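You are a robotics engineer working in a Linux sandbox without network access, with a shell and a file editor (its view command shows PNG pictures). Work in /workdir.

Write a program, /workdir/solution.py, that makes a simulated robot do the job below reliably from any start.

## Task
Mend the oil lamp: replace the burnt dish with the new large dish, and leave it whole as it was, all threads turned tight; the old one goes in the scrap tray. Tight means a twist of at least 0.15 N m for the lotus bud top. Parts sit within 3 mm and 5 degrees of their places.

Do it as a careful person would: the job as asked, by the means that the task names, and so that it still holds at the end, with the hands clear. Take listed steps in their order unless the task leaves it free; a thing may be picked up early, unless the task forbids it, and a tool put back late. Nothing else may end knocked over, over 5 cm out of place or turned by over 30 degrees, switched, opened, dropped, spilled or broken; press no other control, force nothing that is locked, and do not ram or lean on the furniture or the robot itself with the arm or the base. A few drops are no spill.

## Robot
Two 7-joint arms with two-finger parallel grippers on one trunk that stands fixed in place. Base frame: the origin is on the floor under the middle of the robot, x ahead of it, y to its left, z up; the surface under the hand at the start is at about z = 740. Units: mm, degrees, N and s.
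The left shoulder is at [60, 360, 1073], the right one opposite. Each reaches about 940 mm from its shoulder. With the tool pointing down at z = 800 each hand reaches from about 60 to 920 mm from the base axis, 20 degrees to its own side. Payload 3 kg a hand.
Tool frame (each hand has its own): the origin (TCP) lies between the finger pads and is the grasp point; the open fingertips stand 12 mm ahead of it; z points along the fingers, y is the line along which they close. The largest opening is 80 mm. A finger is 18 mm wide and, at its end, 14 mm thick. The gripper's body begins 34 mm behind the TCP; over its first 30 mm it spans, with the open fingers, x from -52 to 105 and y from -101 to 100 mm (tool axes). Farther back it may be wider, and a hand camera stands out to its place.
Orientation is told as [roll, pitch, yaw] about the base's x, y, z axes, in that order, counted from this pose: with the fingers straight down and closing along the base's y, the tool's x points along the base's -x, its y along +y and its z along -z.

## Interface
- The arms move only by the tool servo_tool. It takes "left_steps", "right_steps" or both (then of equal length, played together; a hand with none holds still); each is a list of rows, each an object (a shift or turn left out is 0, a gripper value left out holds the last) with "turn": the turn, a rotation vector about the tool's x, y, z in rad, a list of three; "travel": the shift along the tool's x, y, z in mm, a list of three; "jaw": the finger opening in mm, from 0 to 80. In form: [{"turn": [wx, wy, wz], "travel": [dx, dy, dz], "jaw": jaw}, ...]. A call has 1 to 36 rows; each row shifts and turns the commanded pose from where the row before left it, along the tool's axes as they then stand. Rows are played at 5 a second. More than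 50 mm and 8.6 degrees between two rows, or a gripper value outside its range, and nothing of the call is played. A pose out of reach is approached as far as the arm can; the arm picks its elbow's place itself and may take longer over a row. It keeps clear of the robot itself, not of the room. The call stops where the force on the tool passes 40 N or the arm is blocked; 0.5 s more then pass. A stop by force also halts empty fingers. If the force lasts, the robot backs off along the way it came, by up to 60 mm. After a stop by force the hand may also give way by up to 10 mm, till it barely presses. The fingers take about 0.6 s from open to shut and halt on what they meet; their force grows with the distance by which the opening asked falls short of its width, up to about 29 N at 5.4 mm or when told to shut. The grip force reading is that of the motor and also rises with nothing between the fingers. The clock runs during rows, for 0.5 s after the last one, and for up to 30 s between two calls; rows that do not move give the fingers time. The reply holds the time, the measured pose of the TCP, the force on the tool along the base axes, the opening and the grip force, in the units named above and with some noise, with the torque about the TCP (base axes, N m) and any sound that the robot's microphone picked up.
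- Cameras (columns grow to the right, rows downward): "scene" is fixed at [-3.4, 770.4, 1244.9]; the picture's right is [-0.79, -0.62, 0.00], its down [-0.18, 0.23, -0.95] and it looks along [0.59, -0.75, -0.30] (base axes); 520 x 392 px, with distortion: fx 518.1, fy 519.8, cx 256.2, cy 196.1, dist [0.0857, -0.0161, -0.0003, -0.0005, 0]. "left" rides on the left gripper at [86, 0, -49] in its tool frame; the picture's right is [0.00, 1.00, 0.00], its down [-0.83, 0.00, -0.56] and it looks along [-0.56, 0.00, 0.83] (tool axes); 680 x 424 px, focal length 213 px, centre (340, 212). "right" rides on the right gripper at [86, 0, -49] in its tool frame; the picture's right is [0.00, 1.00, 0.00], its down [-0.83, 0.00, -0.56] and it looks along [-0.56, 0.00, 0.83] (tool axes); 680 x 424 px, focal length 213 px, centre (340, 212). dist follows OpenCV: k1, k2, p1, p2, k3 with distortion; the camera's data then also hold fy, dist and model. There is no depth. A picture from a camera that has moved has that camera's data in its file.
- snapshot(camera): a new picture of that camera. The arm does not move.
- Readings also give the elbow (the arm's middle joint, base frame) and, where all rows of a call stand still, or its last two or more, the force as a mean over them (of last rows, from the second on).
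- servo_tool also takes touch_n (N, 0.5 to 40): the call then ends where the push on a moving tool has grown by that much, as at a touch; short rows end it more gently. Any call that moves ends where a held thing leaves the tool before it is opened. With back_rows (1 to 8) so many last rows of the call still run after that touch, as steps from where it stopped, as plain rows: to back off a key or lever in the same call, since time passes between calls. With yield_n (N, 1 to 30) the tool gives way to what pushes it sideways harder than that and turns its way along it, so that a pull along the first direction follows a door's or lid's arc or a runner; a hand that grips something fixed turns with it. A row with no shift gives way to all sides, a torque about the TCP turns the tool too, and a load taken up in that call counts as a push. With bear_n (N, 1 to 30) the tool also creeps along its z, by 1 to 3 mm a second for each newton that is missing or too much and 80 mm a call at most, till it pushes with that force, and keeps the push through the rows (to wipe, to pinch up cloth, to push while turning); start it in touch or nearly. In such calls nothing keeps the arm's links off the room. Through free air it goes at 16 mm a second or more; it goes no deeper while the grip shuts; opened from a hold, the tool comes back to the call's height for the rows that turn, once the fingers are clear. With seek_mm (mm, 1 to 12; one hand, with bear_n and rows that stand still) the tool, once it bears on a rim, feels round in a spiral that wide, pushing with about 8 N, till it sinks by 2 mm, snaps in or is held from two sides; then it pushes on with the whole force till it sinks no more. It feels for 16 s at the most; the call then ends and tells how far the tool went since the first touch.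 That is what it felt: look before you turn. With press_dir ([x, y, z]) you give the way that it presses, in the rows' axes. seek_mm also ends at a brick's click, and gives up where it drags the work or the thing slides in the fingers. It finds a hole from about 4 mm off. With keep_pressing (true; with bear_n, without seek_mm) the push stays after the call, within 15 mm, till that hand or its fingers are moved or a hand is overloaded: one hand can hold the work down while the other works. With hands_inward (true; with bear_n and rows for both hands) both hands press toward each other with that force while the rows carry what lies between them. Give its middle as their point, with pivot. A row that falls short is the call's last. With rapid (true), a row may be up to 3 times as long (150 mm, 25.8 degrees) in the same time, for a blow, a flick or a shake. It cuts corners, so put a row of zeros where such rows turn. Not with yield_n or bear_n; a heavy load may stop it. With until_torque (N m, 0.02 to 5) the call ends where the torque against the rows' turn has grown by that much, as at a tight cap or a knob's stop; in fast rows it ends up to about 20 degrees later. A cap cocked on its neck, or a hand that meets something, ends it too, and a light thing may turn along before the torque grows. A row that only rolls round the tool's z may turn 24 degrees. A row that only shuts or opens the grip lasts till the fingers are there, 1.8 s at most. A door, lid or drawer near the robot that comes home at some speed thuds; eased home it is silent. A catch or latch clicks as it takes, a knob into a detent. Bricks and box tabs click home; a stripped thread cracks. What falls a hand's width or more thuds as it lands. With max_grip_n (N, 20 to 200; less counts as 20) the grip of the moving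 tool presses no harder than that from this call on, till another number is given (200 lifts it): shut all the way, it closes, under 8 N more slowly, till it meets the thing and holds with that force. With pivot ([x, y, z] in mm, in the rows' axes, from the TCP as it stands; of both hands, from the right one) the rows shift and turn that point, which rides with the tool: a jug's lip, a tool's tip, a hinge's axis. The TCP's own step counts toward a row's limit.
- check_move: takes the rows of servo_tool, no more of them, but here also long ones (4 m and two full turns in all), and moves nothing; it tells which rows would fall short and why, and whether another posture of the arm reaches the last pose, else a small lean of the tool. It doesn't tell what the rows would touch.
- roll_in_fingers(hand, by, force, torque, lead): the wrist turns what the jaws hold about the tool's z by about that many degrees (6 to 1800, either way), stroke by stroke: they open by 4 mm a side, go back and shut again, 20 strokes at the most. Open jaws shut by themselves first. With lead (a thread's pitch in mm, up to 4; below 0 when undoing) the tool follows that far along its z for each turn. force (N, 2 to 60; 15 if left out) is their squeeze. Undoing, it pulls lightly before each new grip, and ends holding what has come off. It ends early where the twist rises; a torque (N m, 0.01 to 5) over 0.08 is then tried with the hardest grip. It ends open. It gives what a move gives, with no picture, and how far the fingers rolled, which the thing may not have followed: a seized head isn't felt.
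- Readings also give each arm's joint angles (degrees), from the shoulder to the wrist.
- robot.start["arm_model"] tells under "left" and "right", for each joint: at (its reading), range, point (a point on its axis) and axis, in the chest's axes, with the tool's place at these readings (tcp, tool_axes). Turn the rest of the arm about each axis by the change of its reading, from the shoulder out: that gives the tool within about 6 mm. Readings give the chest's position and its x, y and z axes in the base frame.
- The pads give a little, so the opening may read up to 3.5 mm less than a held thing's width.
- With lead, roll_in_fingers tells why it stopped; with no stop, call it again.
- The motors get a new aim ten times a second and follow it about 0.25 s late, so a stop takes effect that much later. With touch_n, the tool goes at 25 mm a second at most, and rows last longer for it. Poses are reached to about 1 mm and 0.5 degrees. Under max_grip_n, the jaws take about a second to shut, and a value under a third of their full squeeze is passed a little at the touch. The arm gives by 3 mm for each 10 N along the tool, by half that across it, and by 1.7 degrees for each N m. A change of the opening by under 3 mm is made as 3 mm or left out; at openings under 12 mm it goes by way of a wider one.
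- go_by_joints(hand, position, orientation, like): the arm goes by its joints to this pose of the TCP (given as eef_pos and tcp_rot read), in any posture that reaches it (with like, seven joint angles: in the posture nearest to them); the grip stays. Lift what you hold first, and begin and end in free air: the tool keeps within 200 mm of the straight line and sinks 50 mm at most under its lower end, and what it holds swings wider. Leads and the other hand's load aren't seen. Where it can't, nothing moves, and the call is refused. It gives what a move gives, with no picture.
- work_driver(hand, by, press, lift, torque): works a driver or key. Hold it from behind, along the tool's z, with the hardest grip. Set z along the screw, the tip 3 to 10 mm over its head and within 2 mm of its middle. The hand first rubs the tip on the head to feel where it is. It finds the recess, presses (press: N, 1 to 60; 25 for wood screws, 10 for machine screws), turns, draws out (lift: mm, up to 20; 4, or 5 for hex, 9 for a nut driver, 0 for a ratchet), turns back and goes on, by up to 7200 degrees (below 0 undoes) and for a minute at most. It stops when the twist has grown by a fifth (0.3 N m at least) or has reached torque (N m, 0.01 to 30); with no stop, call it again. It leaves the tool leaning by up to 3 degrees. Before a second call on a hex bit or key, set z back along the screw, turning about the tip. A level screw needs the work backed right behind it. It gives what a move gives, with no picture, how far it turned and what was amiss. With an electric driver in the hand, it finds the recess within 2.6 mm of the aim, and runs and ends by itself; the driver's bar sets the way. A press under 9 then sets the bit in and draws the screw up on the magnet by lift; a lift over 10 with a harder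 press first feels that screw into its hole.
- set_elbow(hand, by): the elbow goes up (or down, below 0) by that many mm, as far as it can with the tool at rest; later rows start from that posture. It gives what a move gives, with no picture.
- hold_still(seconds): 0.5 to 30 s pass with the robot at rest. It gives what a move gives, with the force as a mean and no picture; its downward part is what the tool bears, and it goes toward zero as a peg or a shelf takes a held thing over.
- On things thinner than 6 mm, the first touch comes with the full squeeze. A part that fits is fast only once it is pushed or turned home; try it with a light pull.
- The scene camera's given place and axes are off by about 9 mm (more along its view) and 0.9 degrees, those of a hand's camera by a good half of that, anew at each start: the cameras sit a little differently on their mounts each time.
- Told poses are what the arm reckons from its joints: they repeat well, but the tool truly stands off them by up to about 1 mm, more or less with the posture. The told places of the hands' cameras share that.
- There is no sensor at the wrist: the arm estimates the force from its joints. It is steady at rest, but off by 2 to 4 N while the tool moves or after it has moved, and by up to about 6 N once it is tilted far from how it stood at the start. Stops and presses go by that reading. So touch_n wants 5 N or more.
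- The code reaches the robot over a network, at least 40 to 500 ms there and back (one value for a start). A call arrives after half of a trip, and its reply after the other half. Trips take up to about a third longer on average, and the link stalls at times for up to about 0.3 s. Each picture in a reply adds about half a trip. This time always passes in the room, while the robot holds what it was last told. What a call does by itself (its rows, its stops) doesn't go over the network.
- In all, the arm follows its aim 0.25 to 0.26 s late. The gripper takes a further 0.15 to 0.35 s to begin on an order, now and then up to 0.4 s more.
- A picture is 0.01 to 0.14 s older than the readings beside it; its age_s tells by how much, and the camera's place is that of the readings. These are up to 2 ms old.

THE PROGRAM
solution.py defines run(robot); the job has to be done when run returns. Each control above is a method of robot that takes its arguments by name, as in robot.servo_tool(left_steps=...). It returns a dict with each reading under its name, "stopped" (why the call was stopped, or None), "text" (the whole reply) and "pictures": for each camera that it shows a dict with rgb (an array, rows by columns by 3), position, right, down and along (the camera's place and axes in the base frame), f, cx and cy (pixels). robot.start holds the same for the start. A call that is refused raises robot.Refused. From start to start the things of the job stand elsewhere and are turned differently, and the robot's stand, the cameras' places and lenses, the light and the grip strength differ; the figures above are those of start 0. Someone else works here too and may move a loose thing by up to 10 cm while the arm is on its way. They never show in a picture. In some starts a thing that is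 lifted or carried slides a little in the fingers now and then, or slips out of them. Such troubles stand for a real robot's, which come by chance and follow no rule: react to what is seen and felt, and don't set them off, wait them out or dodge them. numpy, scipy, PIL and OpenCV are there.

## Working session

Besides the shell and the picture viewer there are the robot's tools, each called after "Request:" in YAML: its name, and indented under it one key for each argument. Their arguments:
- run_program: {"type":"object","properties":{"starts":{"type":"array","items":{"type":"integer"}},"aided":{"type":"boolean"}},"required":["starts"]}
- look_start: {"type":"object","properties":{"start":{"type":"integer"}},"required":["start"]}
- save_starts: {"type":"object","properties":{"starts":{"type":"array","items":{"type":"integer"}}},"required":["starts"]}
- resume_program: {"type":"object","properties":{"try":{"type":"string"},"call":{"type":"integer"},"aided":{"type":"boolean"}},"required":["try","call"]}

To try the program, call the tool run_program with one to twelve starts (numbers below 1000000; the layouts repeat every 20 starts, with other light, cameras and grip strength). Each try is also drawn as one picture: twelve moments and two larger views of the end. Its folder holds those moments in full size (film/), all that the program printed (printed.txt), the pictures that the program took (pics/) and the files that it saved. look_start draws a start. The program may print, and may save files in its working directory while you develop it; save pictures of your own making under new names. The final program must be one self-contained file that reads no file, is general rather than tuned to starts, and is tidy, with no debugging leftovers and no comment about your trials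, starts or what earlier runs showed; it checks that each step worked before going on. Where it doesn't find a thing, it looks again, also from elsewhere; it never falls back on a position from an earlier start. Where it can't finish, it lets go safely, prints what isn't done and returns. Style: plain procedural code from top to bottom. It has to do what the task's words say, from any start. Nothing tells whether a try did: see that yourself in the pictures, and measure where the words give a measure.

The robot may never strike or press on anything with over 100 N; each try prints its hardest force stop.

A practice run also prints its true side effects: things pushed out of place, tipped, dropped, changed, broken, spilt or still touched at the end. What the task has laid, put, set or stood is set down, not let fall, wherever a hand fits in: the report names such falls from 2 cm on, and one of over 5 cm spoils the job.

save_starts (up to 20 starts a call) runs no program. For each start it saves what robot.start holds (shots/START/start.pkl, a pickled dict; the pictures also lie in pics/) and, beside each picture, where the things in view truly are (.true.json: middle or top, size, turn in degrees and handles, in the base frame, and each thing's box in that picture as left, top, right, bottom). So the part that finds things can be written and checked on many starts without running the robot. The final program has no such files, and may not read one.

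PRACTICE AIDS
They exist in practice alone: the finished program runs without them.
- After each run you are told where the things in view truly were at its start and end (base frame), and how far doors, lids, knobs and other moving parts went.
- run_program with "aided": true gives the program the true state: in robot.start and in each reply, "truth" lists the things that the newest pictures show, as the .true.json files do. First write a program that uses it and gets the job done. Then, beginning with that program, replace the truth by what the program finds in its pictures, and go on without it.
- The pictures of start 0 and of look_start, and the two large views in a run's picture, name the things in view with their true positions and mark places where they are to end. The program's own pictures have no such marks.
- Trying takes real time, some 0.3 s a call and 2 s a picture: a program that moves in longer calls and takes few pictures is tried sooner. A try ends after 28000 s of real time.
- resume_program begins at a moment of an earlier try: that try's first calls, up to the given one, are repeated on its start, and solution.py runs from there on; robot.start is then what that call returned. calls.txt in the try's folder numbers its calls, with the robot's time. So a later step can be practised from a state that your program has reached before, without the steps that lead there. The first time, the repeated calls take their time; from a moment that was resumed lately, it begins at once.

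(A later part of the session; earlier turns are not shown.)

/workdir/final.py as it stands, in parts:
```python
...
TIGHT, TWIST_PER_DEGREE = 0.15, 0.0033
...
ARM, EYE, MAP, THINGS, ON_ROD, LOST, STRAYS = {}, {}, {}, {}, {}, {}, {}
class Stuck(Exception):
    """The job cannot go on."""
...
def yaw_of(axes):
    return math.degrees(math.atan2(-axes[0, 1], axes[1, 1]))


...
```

```bash
cd /workdir && ls && cat build.sh && grep -n "def screw_tight" -A 90 src/c_job.py | head -170
```

```text
__pycache__
build.sh
cal1.pkl
cal1.py
cal2.py
cams.py
data.py
dev.py
dev2.py
dev3.py
ds1.py
e1.py
e10.py
e11.py
e12.py
e2.py
e3.py
e4.py
e5.py
e6.py
e7.py
e8.py
e9.py
ed.py
endv.py
exp1.py
exp2.py
exp3.py
fa.py
fa2.py
fa3.py
final.py
final_034.py
g.py
h1.py
kin.py
lg.py
lg2.py
lgm.py
lib0.py
lib1.py
lp.py
m2.sh
mock.py
mock_028.py
mont.py
pics
rep.sh
replay.py
runs
sheet.py
shots
solution.py
src
src_014
src_016
src_017
src_021
src_022
src_025
src_028
src_029
start0
survey.py
t1.py
t2.py
t3.py
t4.py
t5.py
t6.py
t7.py
t8.py
t9.py
v1.py
v2.py
v3.py
v4.py
view
w1.py
w2.py
w3.py
w4.py
w5.py
w6.py
w7.py
w8.py
x1.py
x10.py
x11.py
x12.py
x13.py
x14.py
x2.py
x3.py
x4.py
x5.py
x6.py
x7.py
x8.py
x9.py
#!/bin/bash
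cd /workdir; cat src/a_vision.py src/b_arm.py src/c_job.py > final.py
if [ "$1" = final ]; then cp final.py solution.py; else cat final.py src/z_dev.py > solution.py; fi
python -c "import solution" && wc -l final.py
496:def screw_tight():
497-    """Runs the top down its thread, then turns it on in short steps as far as it goes.
498-
499-    It goes no farther when the fingers slip or the foot turns along; both take more than the twist asked for.
500-    """
501-    if np.linalg.norm(grip_place("top") - measured()[0]) > 8:
502-        reach_for("top")
503-    twists, foot = [], None
504-    for _ in range(45):
505-        to_go = (ON_ROD["top"] - SEATS["top"]) / PITCH * 360 + TIGHT / TWIST_PER_DEGREE
506-        step = min(to_go, 263) if not twists else 7 if len(twists) < 5 else 5 if max(twists[-2:]) > TIGHT / 2 else 20
507-        centre_on_top(275 if bearing(ARM["aim"]) - step < 11 else bearing(ARM["aim"]))
508-        dragged = len(twists) > 2 and yaw_of(THINGS["lamp"][1].T @ foot) > 2
509-        wanted = TIGHT * (1.1 if sum(twist > TIGHT / 2 for twist in twists) < 10 else 0.9)
510-        if dragged or len(twists) > 4 and sum(twist > wanted for twist in twists) > 1:
511-            print(f"The top is tight; it bore a twist of {max(twists):.2f} N m")
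512-            ARM["tight"] = True
513-            return
514-        foot = foot if twists else THINGS["lamp"][1]
515-        close_on("top", max_grip_n=32 if len(twists) < 5 else 200)
516-        turn_top(bearing(ARM["aim"]) - step, 2.5)
517-        if twists or to_go < 264:
518-            twists.append(twist_let_go())
519-    raise Stuck("the top does not get tight")
520-
521-
522-# ---------------------------------------------------------------- the job
523-
524-def next_step():
525-    """The part that has to move next and where to, or None when all are in their places.
526-
527-    A stray part comes first; the lamp is taken apart as far as the hand needs room for it.
528-    """
529-    stack, strays = list(ON_ROD), [name for name in STRAYS if name in THINGS]
530-    in_order = stack == WHOLE[:len(stack)]
531-    wanted = WHOLE[len(stack)] if in_order and stack != WHOLE else None
532-    if ARM["held"]:
533-        name = ARM["held"]
534-    elif strays or not in_order:
535-        name = next((name for name in strays if choose(grip_options(name), name)), stack[-1])
536-    else:
537-        name = wanted if lies_in_tray("burnt dish") else "burnt dish"
538-    if name == "stem":
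539-        raise Stuck(f"the hand has no room to take the {strays[0]}")
540-    return name and (name, "tray" if name == "burnt dish" else "rod" if name == wanted and not strays else "table")
541-
542-
543-def last_look():
544-    """Looks that the lamp stands whole and that the burnt dish still lies in the tray."""
545-    for name in ("lamp", "tray"):
546-        place = THINGS[name][0]
547-        travel((at(place - 110 * spin(outward(place) + 275)[:, 0], 1010), tilted(outward(place) + 275, 30)))
548-        view = look()
549-        has_stayed(name, view, 5)
550-    has_stayed("burnt dish", view, 5)
551-    return lies_in_tray("burnt dish")
552-
553-
554-def mend():
555-    """Does step after step; after a mishap the next step follows from where the parts then are."""
556-    mishaps = 0
557-    for _ in range(7 * PATIENCE):
558-        try:
559-            for name in list(LOST):
560-                find_fallen(name)
561-            unwind()
562-            step = next_step()
563-            if step and not ARM["held"]:
564-                take(step[0])
565-            elif step and step[1] == "rod":
566-                put_on_rod(step[0])
567-            elif step:
568-                set_down(*step)
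569-            elif not ARM["tight"]:
570-                screw_tight()
571-            elif last_look():
572-                return
573-        except Mishap as mishap:
574-            print(f"Mishap: {mishap}")
575-            if ARM["held"] and not holds():
576-                lose(ARM["held"], held_pose(measured())[0])
577-                open_after_slip()
578-            else:
579-                ARM["failed"].append(ARM["chosen"])
580-            mishaps += 1
581-            if mishaps > PATIENCE:
582-                break
583-    raise Stuck("too much has gone wrong")
584-
585-
586-def withdraw():
```

```bash
cd /workdir && cat exp3.py | tail -60; diff <(cat final_034.py) solution.py | head -80
```

```text
import numpy as np, math
def run(robot):
    def yaws(r):
        t={x['name']:x for x in r.get('truth') or []}
        return [t[k]['yaw'] for k in ('oil lamp foot','lotus bud top') if k in t]
    def hold(): 
        r=robot.hold_still(seconds=0.5); return r['left_wrist_torque'][2], r['left_wrist_force'][2]
    for steps in ([3]*5, [10], [10], [20], [20], [23,23]):
        r=robot.servo_tool(left_steps=[{'jaw':0}],max_grip_n=200)
        robot.servo_tool(left_steps=[{'travel':[0,0,2.5]},{}])
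        out=[]
        for group in ([[s] for s in steps] if steps[0]==3 else [steps]):
            r=robot.servo_tool(left_steps=[{'turn':[0,0,math.radians(s)]} for s in group]+[{}])
            out.append((r['left_wrist_torque'][2],*hold(),yaws(r)))
        robot.servo_tool(left_steps=[{'jaw':37}]); z=hold()[0]
        print(steps,r['left_grasp_force'],[f'{a-z:.2f}/{b-z:.2f} F{f} {y}' for a,b,f,y in out])
        robot.servo_tool(left_steps=[{'travel':[0,0,-2.5]}]+[{'turn':[0,0,-math.radians(s)]} for s in steps]+[{}])
1,1268c1
< """Mends the oil lamp with the left hand, guided by the camera on that hand.
< 
< The top is unscrewed, the parts over the burnt dish are laid aside, the burnt dish goes in the
< scrap tray, the new dish and the other parts go back on the rod, and the top is turned tight.
< Lengths are in mm and angles in degrees. A pose is a pair (place, axes) in the base frame.
< """
< import contextlib
< import itertools
< import math
< 
< import cv2
< import numpy as np
< from scipy.optimize import least_squares
< from scipy.spatial.transform import Rotation as Rot
< 
< TABLE = 740.0
< TRAVEL_HEIGHT = 965.0
< SHOULDER = np.array([60.0, 360.0])
< UP = np.array([0.0, 0.0, 1.0])
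< ROUND = np.linspace(0, 2 * np.pi, 60, endpoint=False)
< CELL = 4
< GRID = np.stack(np.meshgrid(np.arange(120.0, 1080, CELL), np.arange(-480.0, 720, CELL), indexing="ij"), axis=2)
< 
< # Shapes: colour class, profile as (height, radius), and a five-lobed rim as (height, radius by harmonics).
< BRASS, RED, BLACK, STEEL = (255, 0, 0), (0, 255, 0), (0, 0, 255), (0, 0, 0)
< SHAPES = {
<     "foot": (BRASS, [(0, 55), (4, 55), (8, 51), (20, 37), (32, 20), (38, 13)], None),
<     "rod": (STEEL, [(0, 3), (142, 3)], None),
<     "stem": (BRASS, [(0, 12), (7, 12), (8, 10), (17, 16), (27, 10), (31, 12)], None),
<     "burnt dish": (BLACK, [(0, 14), (3, 30), (9, 44), (9, 12), (28, 12)], (10, 55, 5.95, 2.4, 0.45)),
<     "large dish": (BRASS, [(0, 14), (3, 30), (9, 44), (9, 12), (28, 12)], (10, 55, 5.95, 2.4, 0.45)),
<     "spool": (BRASS, [(0, 12), (4, 12), (8, 8), (13, 12), (18, 8), (22, 12), (26, 12)], None),
<     "small dish": (BRASS, [(0, 12), (3, 20), (9, 30), (9, 12), (28, 12)], (11, 36.75, 3.95, 1.7, 0.35)),
<     "bead": (RED, [(0, 8), (2, 11.6), (5, 13.8), (9, 14.4), (13, 13), (16, 9.6), (18, 4)], None),
<     "top": (BRASS, [(0, 9.8), (3, 10.4), (6, 7), (9, 8.5), (12, 11.4), (15, 12.9), (18, 13.4), (22, 12.3),
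<                     (26, 9.7), (31, 5.9), (40, 0.6)], None),
<     "tray": (RED, [(0, 82.5), (30, 82.5)], None),
< }
< RADIUS = {name: sum(rim[1:]) if rim else max(r for _, r in profile) for name, (_, profile, rim) in SHAPES.items()}
< HEIGHT = {name: profile[-1][0] for name, (_, profile, _) in SHAPES.items()}
< RADIUS["lamp"] = RADIUS["large dish"]
< SEATS = {"foot": 0, "rod": 38, "stem": 38, "burnt dish": 69, "large dish": 69, "spool": 97, "small dish": 123,
<          "bead": 151, "top": 169}
< # Grips: height of the tool over the part's base, width between the pads, lean of the hand.
< # Leaning lets the rod pass between the gripper's body and its camera.
< GRIPS = {"top": (18.5, 26.6, 0), "bead": (14.5, 27.4, 0), "small dish": (29, 23, 40), "spool": (17.5, 23, 40),
<          "burnt dish": (27, 23, 40), "large dish": (24, 23, 40)}
< # The tilts at which the small parts can rest, and the leans at which the hand can take a part from the table.
< RESTS = {"top": (0, 79, 126), "bead": (0, 90), "spool": (0, 90)}
< LEANS = (-28, -20, 0, 20, 40, 50)
< DISHES = ("burnt dish", "large dish", "small dish")
< WHOLE = ["foot", "rod", "stem", "large dish", "spool", "small dish", "bead", "top"]
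< ROD_END, THREAD, PITCH, PLATE, TRAY_FLOOR = 180, 6.0, 1.0, 9, 4
< TIGHT, TWIST_PER_DEGREE = 0.15, 0.0033
< SLIDE, SLIDE_AND_SPIN = np.eye(6)[:2], np.eye(6)[[0, 1, 5]]
< SEEN, SURE = 0.3, 0.42
< PATIENCE = 14
< 
< ARM, EYE, MAP, THINGS, ON_ROD, LOST, STRAYS = {}, {}, {}, {}, {}, {}, {}
< 
< 
< class Stuck(Exception):
<     """The job cannot go on."""
< 
< 
< class Mishap(Exception):
<     """A step went wrong and may be tried again."""
< 
< 
< def spin(degrees):
<     return Rot.from_euler("z", degrees, degrees=True).as_matrix()
< 
< 
< def yaw_of(axes):
<     return math.degrees(math.atan2(-axes[0, 1], axes[1, 1]))
< 
< 
< def tilt_of(axes):
<     return math.degrees(math.acos(np.clip(axes[2, 2], -1, 1)))
```

```bash
cd /workdir && ls runs | tail -5 && head -3 solution.py
```

```text
035_start1015
035_start1016
035_start1017
035_start1018
035_start1019
import numpy as np, math
def run(robot):
    def yaws(r):
```

Request:
resume_program:
  try: "035_start1017"
  call: 292
  aided: true

```text
start 1017: the program ran to its end; ended at 518 s after 50 calls; force stops 0; side effects: none; picture: runs/036_start1017/film.png
truly, at the start (base frame, mm): oil lamp foot middle [525.0, 231.0, 830.0], turned 139.0 degrees; lamp stem middle [525.0, 231.0, 793.0], turned 139.0 degrees; large dish middle [702.0, -26.0, 754.0], turned 93.0 degrees; lamp spool middle [525.0, 231.0, 850.0], turned 139.0 degrees; small dish middle [528.0, 234.0, 877.0], turned 139.0 degrees; red enamel bead middle [525.0, 231.0, 900.0], turned 139.0 degrees; lotus bud top middle [525.0, 231.0, 929.0], turned 139.0 degrees; burnt dish middle [529.0, 235.0, 823.0], turned 139.0 degrees; scrap top [504.0, -33.0, 744.0], turned -97.0 degrees; scrap tray middle [504.0, -33.0, 755.0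], turned -97.0 degrees; red gift box right inner wall middle [504.0, 508.0, 741.0], turned to 0.0 degrees (shut 90.0, open 0.0); red gift box right wall top middle [504.0, 540.0, 741.0], turned to 0.0 degrees (shut 90.0, open 0.0); red gift box right outer wall middle [504.0, 572.0, 741.0], turned to -0.0 degrees (shut 90.0, open 0.0); red gift box right front ear middle [422.0, 581.0, 741.0], turned to -0.0 degrees (shut 90.0, open 0.0)
truly, at the end (base frame, mm): oil lamp foot middle [525.0, 232.0, 830.0], turned 136.0 degrees; lamp stem middle [525.0, 232.0, 793.0], turned 136.0 degrees; large dish middle [530.0, 229.0, 823.0], turned 64.0 degrees; lamp spool middle [526.0, 232.0, 850.0], turned 136.0 degrees; small dish middle [528.0, 235.0, 877.0], turned 136.0 degrees; red enamel bead middle [525.0, 232.0, 900.0], turned 136.0 degrees; lotus bud top middle [525.0, 232.0, 929.0], turned -93.0 degrees; burnt dish middle [509.0, -29.0, 758.0], turned 123.0 degrees; scrap top [504.0, -33.0, 744.0], turned -97.0 degrees; scrap tray middle [504.0, -33.0, 755.0], turned -97.0 degrees; oil lamp leaflet middle [900.0, 82.0, 873.0], turned -85.0 degrees
truly, parts that move: red gift box right inner wall turns from 90 (shut) to 0 (open) degrees: 0 at the start, 0 to 0 on the way, 0 at the end; red gift box right wall top turns from 90 (shut) to 0 (open) degrees: 0 at the start, 0 to 0 on the way, 0 at the end; red gift box right outer wall turns from 90 (shut) to 0 (open) degrees: -0 at the start, -0 to -0 on the way, -0 at the end; red gift box right front ear turns from 90 (shut) to 0 (open) degrees: -0 at the start, -0 to -0 on the way, -0 at the end; red gift box right back ear turns from 90 (shut) to 0 (open) degrees: 0 at the start, 0 to 0 on the way, 0 at the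 end; red gift box right lid wing turns from 90 (shut) to 0 (open) degrees: 0 at the start, 0 to 0 on the way, 0 at the end; red gift box back wall turns from 90 (shut) to 0 (open) degrees: -0 at the start, -0 to -0 on the way, -0 at the end
[3, 3, 3, 3, 3] 24.3 ['0.14/0.09 F3.4 [139.0, -87.0]', '0.09/0.07 F3.8 [139.0, -87.0]', '0.15/0.09 F4.0 [139.0, -87.0]', '0.16/0.11 F4.6 [138.0, -87.0]', '0.27/0.20 F4.3 [138.0, -87.0]']
[10] 23.8 ['0.13/0.11 F2.5 [138.0, -88.0]']
[10] 23.6 ['0.17/0.11 F4.0 [138.0, -88.0]']
[20] 23.9 ['0.28/0.20 F3.7 [138.0, -89.0]']
[20] 24.1 ['0.29/0.19 F5.4 [137.0, -90.0]']
[23, 23] 24.2 ['0.18/0.13 F2.5 [136.0, -93.0]']
```

```bash
cd /workdir && cat x14.py && python x14.py 2>&1 | tail -40; sed -n 395,496p src/c_job.py
```

```text
import pickle,glob,numpy as np,re,sys
np.set_printoptions(linewidth=200,precision=2,suppress=True)
for f in sorted(glob.glob('runs/03[35]_start*/log.pkl')):
    L=pickle.load(open(f,'rb'));out=open(f.replace('log.pkl','out.txt')).read()
    c=int(re.findall(r'PUT top call (\d+)',out)[-1])
    def rel(r):
        t={x['name']:x for x in r.get('truth') or []}
        return t['lotus bud top']['yaw']-t['oil lamp foot']['yaw'] if 'lotus bud top' in t and 'oil lamp foot' in t else None
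    last=rel(L[c-1][2]);tot=0;steps=[];grip=0
    for i in range(c,len(L)):
        n,kw,r=L[i]
        y=rel(r)
        if y is None: continue
        cmd=sum(np.degrees(row.get('turn',[0,0,0])[2]) for row in kw.get('left_steps',[])) if n=='servo_tool' and r['left_finger_gap']<30 else 0
        d=(last-y-cmd+180)%360-180+cmd;tot+=d;last=y
        if [l[0] for l in L[i:i+4]]==['servo_tool','hold_still','servo_tool','hold_still']:
            t=[l[2]['left_wrist_torque'][2] for l in L[i:i+4]];grip=r['left_grasp_force']
            steps.append(f'{tot-2160:.0f}:{t[0]-t[3]:.2f}/{t[1]-t[3]:.2f}')
    print(f[5:18],grip,'final',round(tot-2160),*steps)
033_start146/ 28.0 final 54 37:0.16/0.10 42:0.26/0.19 47:0.25/0.16 51:0.32/0.21 54:0.26/0.18
033_start147/ 29.1 final 53 39:0.24/0.15 43:0.14/0.04 48:0.31/0.20 52:0.31/0.17 53:0.02/-0.03
033_start149/ 32.5 final 59 45:0.20/0.18 51:0.35/0.26 57:0.39/0.20 59:0.28/0.22
033_start156/ 31.2 final 61 40:0.25/0.17 44:0.21/0.13 50:0.29/0.19 55:0.31/0.21 61:0.32/0.21
033_start157/ 31.7 final 46 42:0.19/0.13 44:0.24/0.17 44:0.15/-0.02 46:0.27/0.19
033_start158/ 26.9 final 59 41:0.14/0.14 46:0.14/0.12 51:0.32/0.22 56:0.21/0.11 58:0.24/0.17
033_start159/ 32.0 final 59 45:0.28/0.20 46:0.28/0.15 50:0.30/0.21 55:0.35/0.27 59:0.27/0.18
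033_start160/ 31.3 final 52 42:0.19/0.13 48:0.28/0.21 53:0.29/0.23
035_start1001 31.3 final 59 41:0.21/0.11 47:0.33/0.21 52:0.34/0.22 56:0.40/0.30 59:0.29/0.20
035_start1010 32.7 final 58 42:0.15/0.13 45:0.26/0.19 51:0.31/0.18 56:0.26/0.13 58:0.17/0.09
035_start1011 26.3 final 58 43:0.21/0.16 47:0.31/0.20 52:0.29/0.22 57:0.26/0.18 58:0.19/0.16
035_start1012 28.1 final 58 45:0.17/0.14 52:0.10/0.00 57:0.32/0.24
035_start1013 29.0 final 55 39:0.16/0.14 46:0.27/0.17 49:0.26/0.16 49:0.26/0.14 52:0.32/0.16 54:0.40/0.29
035_start1014 28.4 final 53 45:0.27/0.21 49:0.30/0.24 52:0.29/0.20 53:0.19/0.16 53:0.26/0.17
035_start1015 25.1 final 49 44:0.25/0.19 44:0.14/0.11 45:0.24/0.16 46:0.25/0.18 49:0.30/0.19
035_start1016 30.4 final 55 43:0.15/0.10 44:0.23/0.16 45:0.23/0.18 49:0.30/0.19 54:0.33/0.21
035_start1017 23.9 final 51 44:0.20/0.15 49:0.24/0.17 49:0.23/0.16 49:0.25/0.16 49:0.31/0.16 51:0.22/0.17
035_start1018 29.8 final 53 42:0.16/0.12 43:0.23/0.14 44:0.23/0.17 48:0.32/0.20 52:0.30/0.22
035_start1019 31.9 final 54 38:0.16/0.12 39:0.20/0.12 43:0.27/0.19 49:0.33/0.21 53:0.38/0.26
        if not feel(seat - 8, force) or not holds() or apart(measured()[0], tool[0]) > 7:
            break
        height = measured()[0][2]
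        if height < seat + (2.5 if name == "top" else 17 if name == "bead" and force > 6 else 8):
            return
        if height > mouth - 8 and not widths:
            break
        if height > mouth - 8 or height > mouth - 18 and force == 9:
            width = widths.pop(0) if height > mouth - 8 else 2
            servo([{}] * 3, bear_n=4, seek_mm=width, press_dir=(ARM["aim"][1].T @ -UP).tolist())
            ARM["aim"] = measured()
        force += 3 * (height <= mouth - 8)
    ARM["askew"] = True
    raise Mishap(f"the {name} does not go down the rod")


def sits_right(name):
    """Looks whether the bead is down in its place, or whether a dish is turned as the old ones were."""
    tool = ARM["aim"]
    move([raised(tool, TRAVEL_HEIGHT), standoff(tool)], 30)
    seat = THINGS["lamp"][0] + ON_ROD.pop(name) * UP, MAP["lobes"]
    pose, score = fit([look()], name, seat, freedoms_of(name, seat[1]))
    ON_ROD[name] = seat_of(name)
    if name == "bead":
        return score > SEEN and apart(pose[0], seat[0]) < 6
    return score < SEEN or abs(yaw_of(seat[1].T @ pose[1])) < 3.5


def put_on_rod(name):
    """Puts the held part on the rod; one that is not held right for that is laid down to be taken anew."""
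    tool = carry_to(name, "rod") if held_for_rod(name) else None
    if not held_for_rod(name):
        return set_down(name, "table")
    slide_onto_rod(name, tool)
    if apart(measured()[0], tool[0]) > 2.5:
        THINGS["lamp"] = at(held_pose(measured())[0], TABLE), THINGS["lamp"][1]
    if name == "top":
        return start_thread()
    let_go()
    ON_ROD[name] = seat_of(name)
    if name != "spool" and not sits_right(name):
        take(name)


# ---------------------------------------------------------------- the thread

def centre_on_top(side):
    """Opens the hand, rolls it to this bearing and centres it on the top.

    The hand keeps its aim unless the lamp has clearly moved: following the camera's error would walk the lamp away.
    """
    roll_to(side, GRIPS["top"][1] + 10 if gap() < GRIPS["top"][1] + 6 else None, grip_place("top"))
    known = THINGS["lamp"][0]
    if not has_stayed("lamp", look(), 6):
        raise Mishap("the lamp has moved")
    if apart(THINGS["lamp"][0], known) < 2:
        THINGS["lamp"] = known, THINGS["lamp"][1]
    else:
        move([(grip_place("top"), ARM["aim"][1])], loaded=True)


def turn_top(side, press=0.0, **options):
    """Turns the gripped top to this bearing. Pressing down by so many mm keeps the foot from turning along."""
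    ON_ROD["top"] -= roll_to(side, None, ARM["aim"][0] - press * UP, **options) / 360 * PITCH


def unscrew():
    """Turns the top off stroke by stroke, till a light pull lifts it. Returns its pose."""
    if not EYE.get("refined"):
        refine_camera()
    for _ in range(18):
        centre_on_top(12)
        close_on("top")
        if ON_ROD["top"] <= SEATS["top"]:
            turn_top(72, 3)
            turn_top(275, -2)
        elif ON_ROD["top"] != seat_of("top"):
            turn_top(275)
        if ON_ROD["top"] == seat_of("top") or ON_ROD["top"] > seat_of("top") + 0.4 * PITCH:
            ON_ROD["top"], height = seat_of("top") - 0.1 * PITCH, ARM["aim"][0][2]
            base = at(measured()[0], TABLE + seat_of("top"))
            if not feel(height + 8, 6) and holds():
                return base + 8 * UP, np.eye(3)
            if holds():
                move([raised(ARM["aim"], height)], loaded=True)
    raise Stuck("the top does not come off its thread")


def start_thread():
    ARM["held"] = None
    ON_ROD["top"] = seat_of("top")
    turn_top(12, 2)


def twist_let_go():
    """The twist that the top bears, read as the change of torque when the fingers open."""
    held = ARM["robot"].hold_still(seconds=0.5)["left_wrist_torque"][2]
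    servo([{"jaw": GRIPS["top"][1] + 10}])
    return held - ARM["robot"].hold_still(seconds=0.5)["left_wrist_torque"][2]


def screw_tight():
```

```bash
cd /workdir && cp -r src src_034 && python - <<'E'
p='src/c_job.py';s=open(p).read()
old='''        dragged = len(twists) > 2 and yaw_of(THINGS["lamp"][1].T @ foot) > 2
        wanted = TIGHT * (1.1 if sum(twist > TIGHT / 2 for twist in twists) < 10 else 0.9)
        if dragged or len(twists) > 4 and sum(twist > wanted for twist in twists) > 1:
            print(f"The top is tight; it bore a twist of {max(twists):.2f} N m")
'''
new='''        dragged = len(twists) > 2 and yaw_of(THINGS["lamp"][1].T @ foot) > (3.5 if max(twists) > 1.1 * TIGHT else 12)
        loaded = sum(twist > TIGHT / 2 for twist in twists)
        wanted = TIGHT * (1.35 if loaded < 8 else 1.1 if loaded < 12 else 1)
        if dragged or len(twists) > 4 and sum(twist > wanted for twist in twists) > 1:
            if max(twists) < TIGHT:
                raise Stuck("the foot turns along before the top is tight")
            print(f"The top is tight; it bore a twist of {max(twists):.2f} N m")
'''
assert old in s
s=s.replace(old,new)
old2='''    It goes no farther when the fingers slip or the foot turns along; both take more than the twist asked for.
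'''
new2='''    A good margin over the twist asked for is tried first; less will do when the fingers slip or the foot turns along.
'''
assert old2 in s
s=s.replace(old2,new2)
open(p,'w').write(s)
E
./build.sh && timeout 560 ./m2.sh "1 3" "2 5" 2>&1 | tail -20; sed -n 586,640p src/c_job.py
```

```text
1285 final.py
1 True [-0.1, -0.1] 453 189 ((0.7), 'tray', [521.0, -100.0, 770.0]) (8, 7, [520.0, 100.0, 1130.0]) arm 78 cpu 35
3 True [-0.0, 0.0] 455 189 ((0.7), 'tray', [521.0, 0.0, 770.0]) (8, 7, [520.0, 100.0, 1130.0]) arm 99 cpu 34
2 True [0.0, -0.0] 469 192 ((1.2), 'tray', [371.0, -150.0, 770.0]) (8, 7, [520.0, 100.0, 1130.0]) arm 94 cpu 37
5 True [-0.0, 0.1] 454 189 ((0.9), 'tray', [421.0, -100.0, 770.0]) (9, 7, [520.0, 100.0, 1130.0]) arm 80 cpu 33
    raise Stuck("too much has gone wrong")


def withdraw():
    """Lays down what is still held and takes the hand clear."""
    try:
        if ARM["held"] and holds():
            set_down(ARM["held"], "table")
    except (Mishap, Stuck, ARM["robot"].Refused) as trouble:
        print(f"Letting go where the hand is: {trouble}")
        if ARM["held"]:
            feel(TABLE)
    try:
        move([raised(ARM["aim"], 1080)], 30, jaw=45)
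    except (Mishap, ARM["robot"].Refused) as trouble:
        print(f"The hand is not clear: {trouble}")


def run(robot):
    for state in (ARM, EYE, MAP, THINGS, ON_ROD, LOST, STRAYS):
        state.clear()
    ARM.update(robot=robot, now=robot.start, held=None, tight=False, missed=[], failed=[])
    ARM["aim"] = ARM["chosen"] = measured()
    try:
        survey()
        mend()
    except Exception as trouble:
        undone = [f"the {name} is not on the lamp" for name in WHOLE[3:] if name not in ON_ROD]
        undone += ["the top is not tight"] * (not ARM["tight"])
        undone += ["the burnt dish is not in the tray"] * (not lies_in_tray("burnt dish"))
        print(f"Stopped, as {trouble}. Not done: {', '.join(undone) or 'the last look'}.")
    withdraw()
```

Request:
run_program:
  starts: [1017,157,1015,1011]
  aided: true

```text
start 1017: the program ran to its end; ended at 486 s after 311 calls; force stops 0; side effects: none; picture: runs/037_start1017/film.png
truly, at the start (base frame, mm): oil lamp foot middle [525.0, 231.0, 830.0], turned 139.0 degrees; lamp stem middle [525.0, 231.0, 793.0], turned 139.0 degrees; large dish middle [702.0, -26.0, 754.0], turned 93.0 degrees; lamp spool middle [525.0, 231.0, 850.0], turned 139.0 degrees; small dish middle [528.0, 234.0, 877.0], turned 139.0 degrees; red enamel bead middle [525.0, 231.0, 900.0], turned 139.0 degrees; lotus bud top middle [525.0, 231.0, 929.0], turned 139.0 degrees; burnt dish middle [529.0, 235.0, 823.0], turned 139.0 degrees; scrap top [504.0, -33.0, 744.0], turned -97.0 degrees; scrap tray middle [504.0, -33.0, 755.0], turned -97.0 degrees; red gift box right inner wall middle [504.0, 508.0, 741.0], turned to 0.0 degrees (shut 90.0, open 0.0); red gift box right wall top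 middle [504.0, 540.0, 741.0], turned to 0.0 degrees (shut 90.0, open 0.0); red gift box right outer wall middle [504.0, 572.0, 741.0], turned to -0.0 degrees (shut 90.0, open 0.0); red gift box right front ear middle [422.0, 581.0, 741.0], turned to -0.0 degrees (shut 90.0, open 0.0)
truly, at the end (base frame, mm): oil lamp foot middle [525.0, 231.0, 830.0], turned 138.0 degrees; lamp stem middle [525.0, 231.0, 793.0], turned 138.0 degrees; large dish middle [530.0, 229.0, 823.0], turned 66.0 degrees; lamp spool middle [525.0, 232.0, 850.0], turned 138.0 degrees; small dish middle [528.0, 235.0, 877.0], turned 139.0 degrees; red enamel bead middle [525.0, 232.0, 900.0], turned 138.0 degrees; lotus bud top middle [525.0, 231.0, 929.0], turned -80.0 degrees; burnt dish middle [509.0, -30.0, 758.0], turned 122.0 degrees; scrap top [504.0, -33.0, 744.0], turned -97.0 degrees; scrap tray middle [504.0, -33.0, 755.0], turned -97.0 degrees; oil lamp leaflet middle [900.0, 82.0, 873.0], turned -85.0 degrees
truly, parts that move: red gift box right inner wall turns from 90 (shut) to 0 (open) degrees: 0 at the start, 0 to 0 on the way, 0 at the end; red gift box right wall top turns from 90 (shut) to 0 (open) degrees: 0 at the start, 0 to 0 on the way, 0 at the end; red gift box right outer wall turns from 90 (shut) to 0 (open) degrees: -0 at the start, -0 to -0 on the way, -0 at the end; red gift box right front ear turns from 90 (shut) to 0 (open) degrees: -0 at the start, -0 to -0 on the way, -0 at the end; red gift box right back ear turns from 90 (shut) to 0 (open) degrees: 0 at the start, 0 to 0 on the way, 0 at the end; red gift box right lid wing turns from 90 (shut) to 0 (open) degrees: 0 at the start, 0 to 0 on the way, 0 at the end; red gift box back wall turns from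 90 (shut) to 0 (open) degrees: -0 at the start, -0 to -0 on the way, -0 at the end
The top is tight; it bore a twist of 0.19 N m

start 157: the program ran to its end; ended at 512 s after 311 calls; force stops 0; side effects: none; picture: runs/037_start157/film.png
truly, at the start (base frame, mm): oil lamp foot middle [525.0, 231.0, 830.0], turned 139.0 degrees; lamp stem middle [525.0, 231.0, 793.0], turned 139.0 degrees; large dish middle [702.0, -26.0, 754.0], turned 93.0 degrees; lamp spool middle [525.0, 231.0, 850.0], turned 139.0 degrees; small dish middle [528.0, 234.0, 877.0], turned 139.0 degrees; red enamel bead middle [525.0, 231.0, 900.0], turned 139.0 degrees; lotus bud top middle [525.0, 231.0, 929.0], turned 139.0 degrees; burnt dish middle [529.0, 236.0, 823.0], turned 139.0 degrees; scrap top [504.0, -33.0, 744.0], turned -97.0 degrees; scrap tray middle [504.0, -33.0, 755.0], turned -97.0 degrees; red gift box right inner wall middle [503.0, 509.0, 741.0], turned to 0.0 degrees (shut 90.0, open 0.0); red gift box right wall top middle [503.0, 540.0, 741.0], turned to 0.0 degrees (shut 90.0, open 0.0); red gift box right outer wall middle [503.0, 573.0, 741.0], turned to -0.0 degrees (shut 90.0, open 0.0); red gift box right front ear middle [422.0, 582.0, 741.0], turned to -0.0 degrees (shut 90.0, open 0.0); red gift box right back ear middle [585.0, 582.0, 741.0], turned to 0.0 degrees (shut 90.0, open 0.0)
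truly, at the end (base frame, mm): oil lamp foot middle [527.0, 231.0, 830.0], turned 138.0 degrees; lamp stem middle [527.0, 231.0, 793.0], turned 138.0 degrees; large dish middle [532.0, 228.0, 823.0], turned 66.0 degrees; lamp spool middle [527.0, 231.0, 850.0], turned 138.0 degrees; small dish middle [530.0, 234.0, 877.0], turned 138.0 degrees; red enamel bead middle [527.0, 231.0, 900.0], turned 138.0 degrees; lotus bud top middle [527.0, 231.0, 929.0], turned -96.0 degrees; burnt dish middle [510.0, -33.0, 758.0], turned 122.0 degrees; scrap top [504.0, -33.0, 744.0], turned -97.0 degrees; scrap tray middle [504.0, -33.0, 755.0], turned -97.0 degrees; oil lamp leaflet middle [900.0, 83.0, 873.0], turned -85.0 degrees
truly, parts that move: red gift box right inner wall turns from 90 (shut) to 0 (open) degrees: 0 at the start, 0 to 0 on the way, 0 at the end; red gift box right wall top turns from 90 (shut) to 0 (open) degrees: 0 at the start, 0 to 0 on the way, 0 at the end; red gift box right outer wall turns from 90 (shut) to 0 (open) degrees: -0 at the start, -0 to -0 on the way, -0 at the end; red gift box right front ear turns from 90 (shut) to 0 (open) degrees: -0 at the start, -0 to -0 on the way, -0 at the end; red gift box right back ear turns from 90 (shut) to 0 (open) degrees: 0 at the start, 0 to 0 on the way, 0 at the end; red gift box right lid wing turns from 90 (shut) to 0 (open) degrees: 0 at the start, 0 to 0 on the way, 0 at the end; red gift box lid turns from 90 (shut) to 0 (open) degrees: -0 at the start, -0 to -0 on the way, -0 at the end; red gift box tuck flap turns from 90 (shut) to 0 (open) degrees: -0 at the start, -0 to -0 on the way, -0 at the end
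The top is tight; it bore a twist of 0.28 N m

start 1015: the program ran to its end; ended at 604 s after 311 calls; force stops 0; side effects: none; picture: runs/037_start1015/film.png
truly, at the start (base frame, mm): oil lamp foot middle [381.0, 130.0, 830.0], turned 100.0 degrees; lamp stem middle [381.0, 130.0, 793.0], turned 100.0 degrees; large dish middle [500.0, -182.0, 754.0], turned 92.0 degrees; lamp spool middle [381.0, 130.0, 850.0], turned 100.0 degrees; small dish middle [385.0, 131.0, 877.0], turned 100.0 degrees; red enamel bead middle [381.0, 130.0, 900.0], turned 100.0 degrees; lotus bud top middle [381.0, 130.0, 929.0], turned 100.0 degrees; burnt dish middle [386.0, 131.0, 823.0], turned 100.0 degrees; scrap top [564.0, 13.0, 744.0], turned 167.0 degrees; scrap tray middle [564.0, 13.0, 755.0], turned 167.0 degrees; oil lamp leaflet middle [805.0, 5.0, 873.0], turned -88.0 degrees; red gift box right inner wall middle [404.0, 408.0, 741.0], turned to 0.0 degrees (shut 90.0, open 0.0); red gift box right back ear middle [485.0, 481.0, 741.0], turned to 0.0 degrees (shut 90.0, open 0.0)
truly, at the end (base frame, mm): oil lamp foot middle [381.0, 131.0, 830.0], turned 100.0 degrees; lamp stem middle [381.0, 131.0, 793.0], turned 100.0 degrees; large dish middle [386.0, 132.0, 823.0], turned 100.0 degrees; lamp spool middle [381.0, 131.0, 850.0], turned 108.0 degrees; small dish middle [385.0, 131.0, 877.0], turned 100.0 degrees; red enamel bead middle [381.0, 131.0, 900.0], turned 100.0 degrees; lotus bud top middle [381.0, 131.0, 929.0], turned -139.0 degrees; burnt dish middle [570.0, 17.0, 758.0], turned 106.0 degrees; scrap top [564.0, 13.0, 744.0], turned 167.0 degrees; oil lamp leaflet middle [805.0, 5.0, 873.0], turned -88.0 degrees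; scrap tray middle [564.0, 13.0, 755.0], turned 167.0 degrees
truly, parts that move: red gift box right inner wall turns from 90 (shut) to 0 (open) degrees: 0 at the start, 0 to 0 on the way, 0 at the end; red gift box right back ear turns from 90 (shut) to 0 (open) degrees: 0 at the start, 0 to 0 on the way, 0 at the end; red gift box right wall top turns from 90 (shut) to 0 (open) degrees: 0 at the start, 0 to 0 on the way, 0 at the end; red gift box right lid wing turns from 90 (shut) to 0 (open) degrees: 0 at the start, 0 to 0 on the way, 0 at the end; red gift box right outer wall turns from 90 (shut) to 0 (open) degrees: -0 at the start, -0 to -0 on the way, -0 at the end; red gift box right front ear turns from 90 (shut) to 0 (open) degrees: -0 at the start, -0 to -0 on the way, -0 at the end; red gift box back wall turns from 90 (shut) to 0 (open) degrees: -0 at the start, -0 to -0 on the way, -0 at the end
The top is tight; it bore a twist of 0.21 N m

start 1011: the program ran to its end; ended at 476 s after 292 calls; force stops 0; side effects: none; picture: runs/037_start1011/film.png
truly, at the start (base frame, mm): oil lamp foot middle [486.0, 89.0, 830.0], turned 159.0 degrees; large dish middle [665.0, -75.0, 754.0], turned 102.0 degrees; lamp spool middle [486.0, 89.0, 850.0], turned 159.0 degrees; small dish middle [487.0, 93.0, 877.0], turned 159.0 degrees; red enamel bead middle [486.0, 89.0, 900.0], turned 159.0 degrees; lotus bud top middle [486.0, 89.0, 929.0], turned 159.0 degrees; burnt dish middle [488.0, 95.0, 823.0], turned 159.0 degrees; scrap top [503.0, -168.0, 744.0], turned 98.0 degrees; scrap tray middle [503.0, -168.0, 755.0], turned 98.0 degrees
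truly, at the end (base frame, mm): oil lamp foot middle [485.0, 89.0, 830.0], turned 158.0 degrees; lamp stem middle [485.0, 89.0, 793.0], turned 158.0 degrees; large dish middle [491.0, 88.0, 823.0], turned 86.0 degrees; lamp spool middle [485.0, 89.0, 850.0], turned 159.0 degrees; small dish middle [487.0, 93.0, 877.0], turned 158.0 degrees; red enamel bead middle [485.0, 89.0, 900.0], turned 158.0 degrees; lotus bud top middle [485.0, 89.0, 929.0], turned -72.0 degrees; burnt dish middle [507.0, -163.0, 758.0], turned 146.0 degrees; scrap top [503.0, -168.0, 744.0], turned 98.0 degrees; scrap tray middle [503.0, -168.0, 755.0], turned 98.0 degrees; oil lamp leaflet middle [906.0, 9.0, 873.0], turned -84.0 degrees
truly, parts that move: red gift box right inner wall turns from 90 (shut) to 0 (open) degrees: 0 at the start, 0 to 0 on the way, 0 at the end; red gift box right wall top turns from 90 (shut) to 0 (open) degrees: 0 at the start, 0 to 0 on the way, 0 at the end; red gift box right outer wall turns from 90 (shut) to 0 (open) degrees: -0 at the start, -0 to -0 on the way, -0 at the end; red gift box right back ear turns from 90 (shut) to 0 (open) degrees: 0 at the start, 0 to 0 on the way, 0 at the end; red gift box right front ear turns from 90 (shut) to 0 (open) degrees: -0 at the start, -0 to -0 on the way, -0 at the end; red gift box right lid wing turns from 90 (shut) to 0 (open) degrees: 0 at the start, 0 to 0 on the way, 0 at the end; red gift box front wall turns from 90 (shut) to 0 (open) degrees: 0 at the start, 0 to 0 on the way, 0 at the end; red gift box back wall turns from 90 (shut) to 0 (open) degrees: -0 at the start, -0 to -0 on the way, -0 at the end
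The top is tight; it bore a twist of 0.22 N m
```

```bash
cd /workdir && sed -i "s#runs/03\[35\]_start\*#runs/'+sys.argv[1]+'_start*#" x14.py && python x14.py 037
```

```text
037_start1011 27.7 final 59 42:0.15/0.13 47:0.29/0.20 53:0.31/0.21 57:0.29/0.22 59:0.23/0.19
037_start1015 25.4 final 67 45:0.14/0.10 51:0.19/0.14 56:0.19/0.14 56:0.14/0.16 57:0.23/0.16 60:0.28/0.20 63:0.30/0.20 67:0.31/0.21
037_start1017 24.1 final 52 45:0.25/0.16 51:0.27/0.19 51:0.23/0.16 51:0.25/0.16 51:0.28/0.19 53:0.25/0.18 53:0.24/0.16 53:0.15/0.13
037_start157/ 40.5 final 61 45:0.24/0.15 46:0.22/0.19 47:0.22/0.16 48:0.25/0.20 53:0.28/0.17 58:0.39/0.23 61:0.38/0.28
```

```bash
cd /workdir && ./build.sh final && cp solution.py final_038.py && grep -nE "truth|pickle|open\(|imwrite|aided" solution.py; diff final_034.py solution.py
```

```text
1285 final.py
1167c1167
<     It goes no farther when the fingers slip or the foot turns along; both take more than the twist asked for.
---
>     A good margin over the twist asked for is tried first; less will do when the fingers slip or the foot turns along.
1176,1177c1176,1178
<         dragged = len(twists) > 2 and yaw_of(THINGS["lamp"][1].T @ foot) > 2
<         wanted = TIGHT * (1.1 if sum(twist > TIGHT / 2 for twist in twists) < 10 else 0.9)
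---
>         dragged = len(twists) > 2 and yaw_of(THINGS["lamp"][1].T @ foot) > (3.5 if max(twists) > 1.1 * TIGHT else 12)
>         loaded = sum(twist > TIGHT / 2 for twist in twists)
>         wanted = TIGHT * (1.35 if loaded < 8 else 1.1 if loaded < 12 else 1)
1178a1180,1181
>             if max(twists) < TIGHT:
>                 raise Stuck("the foot turns along before the top is tight")
```

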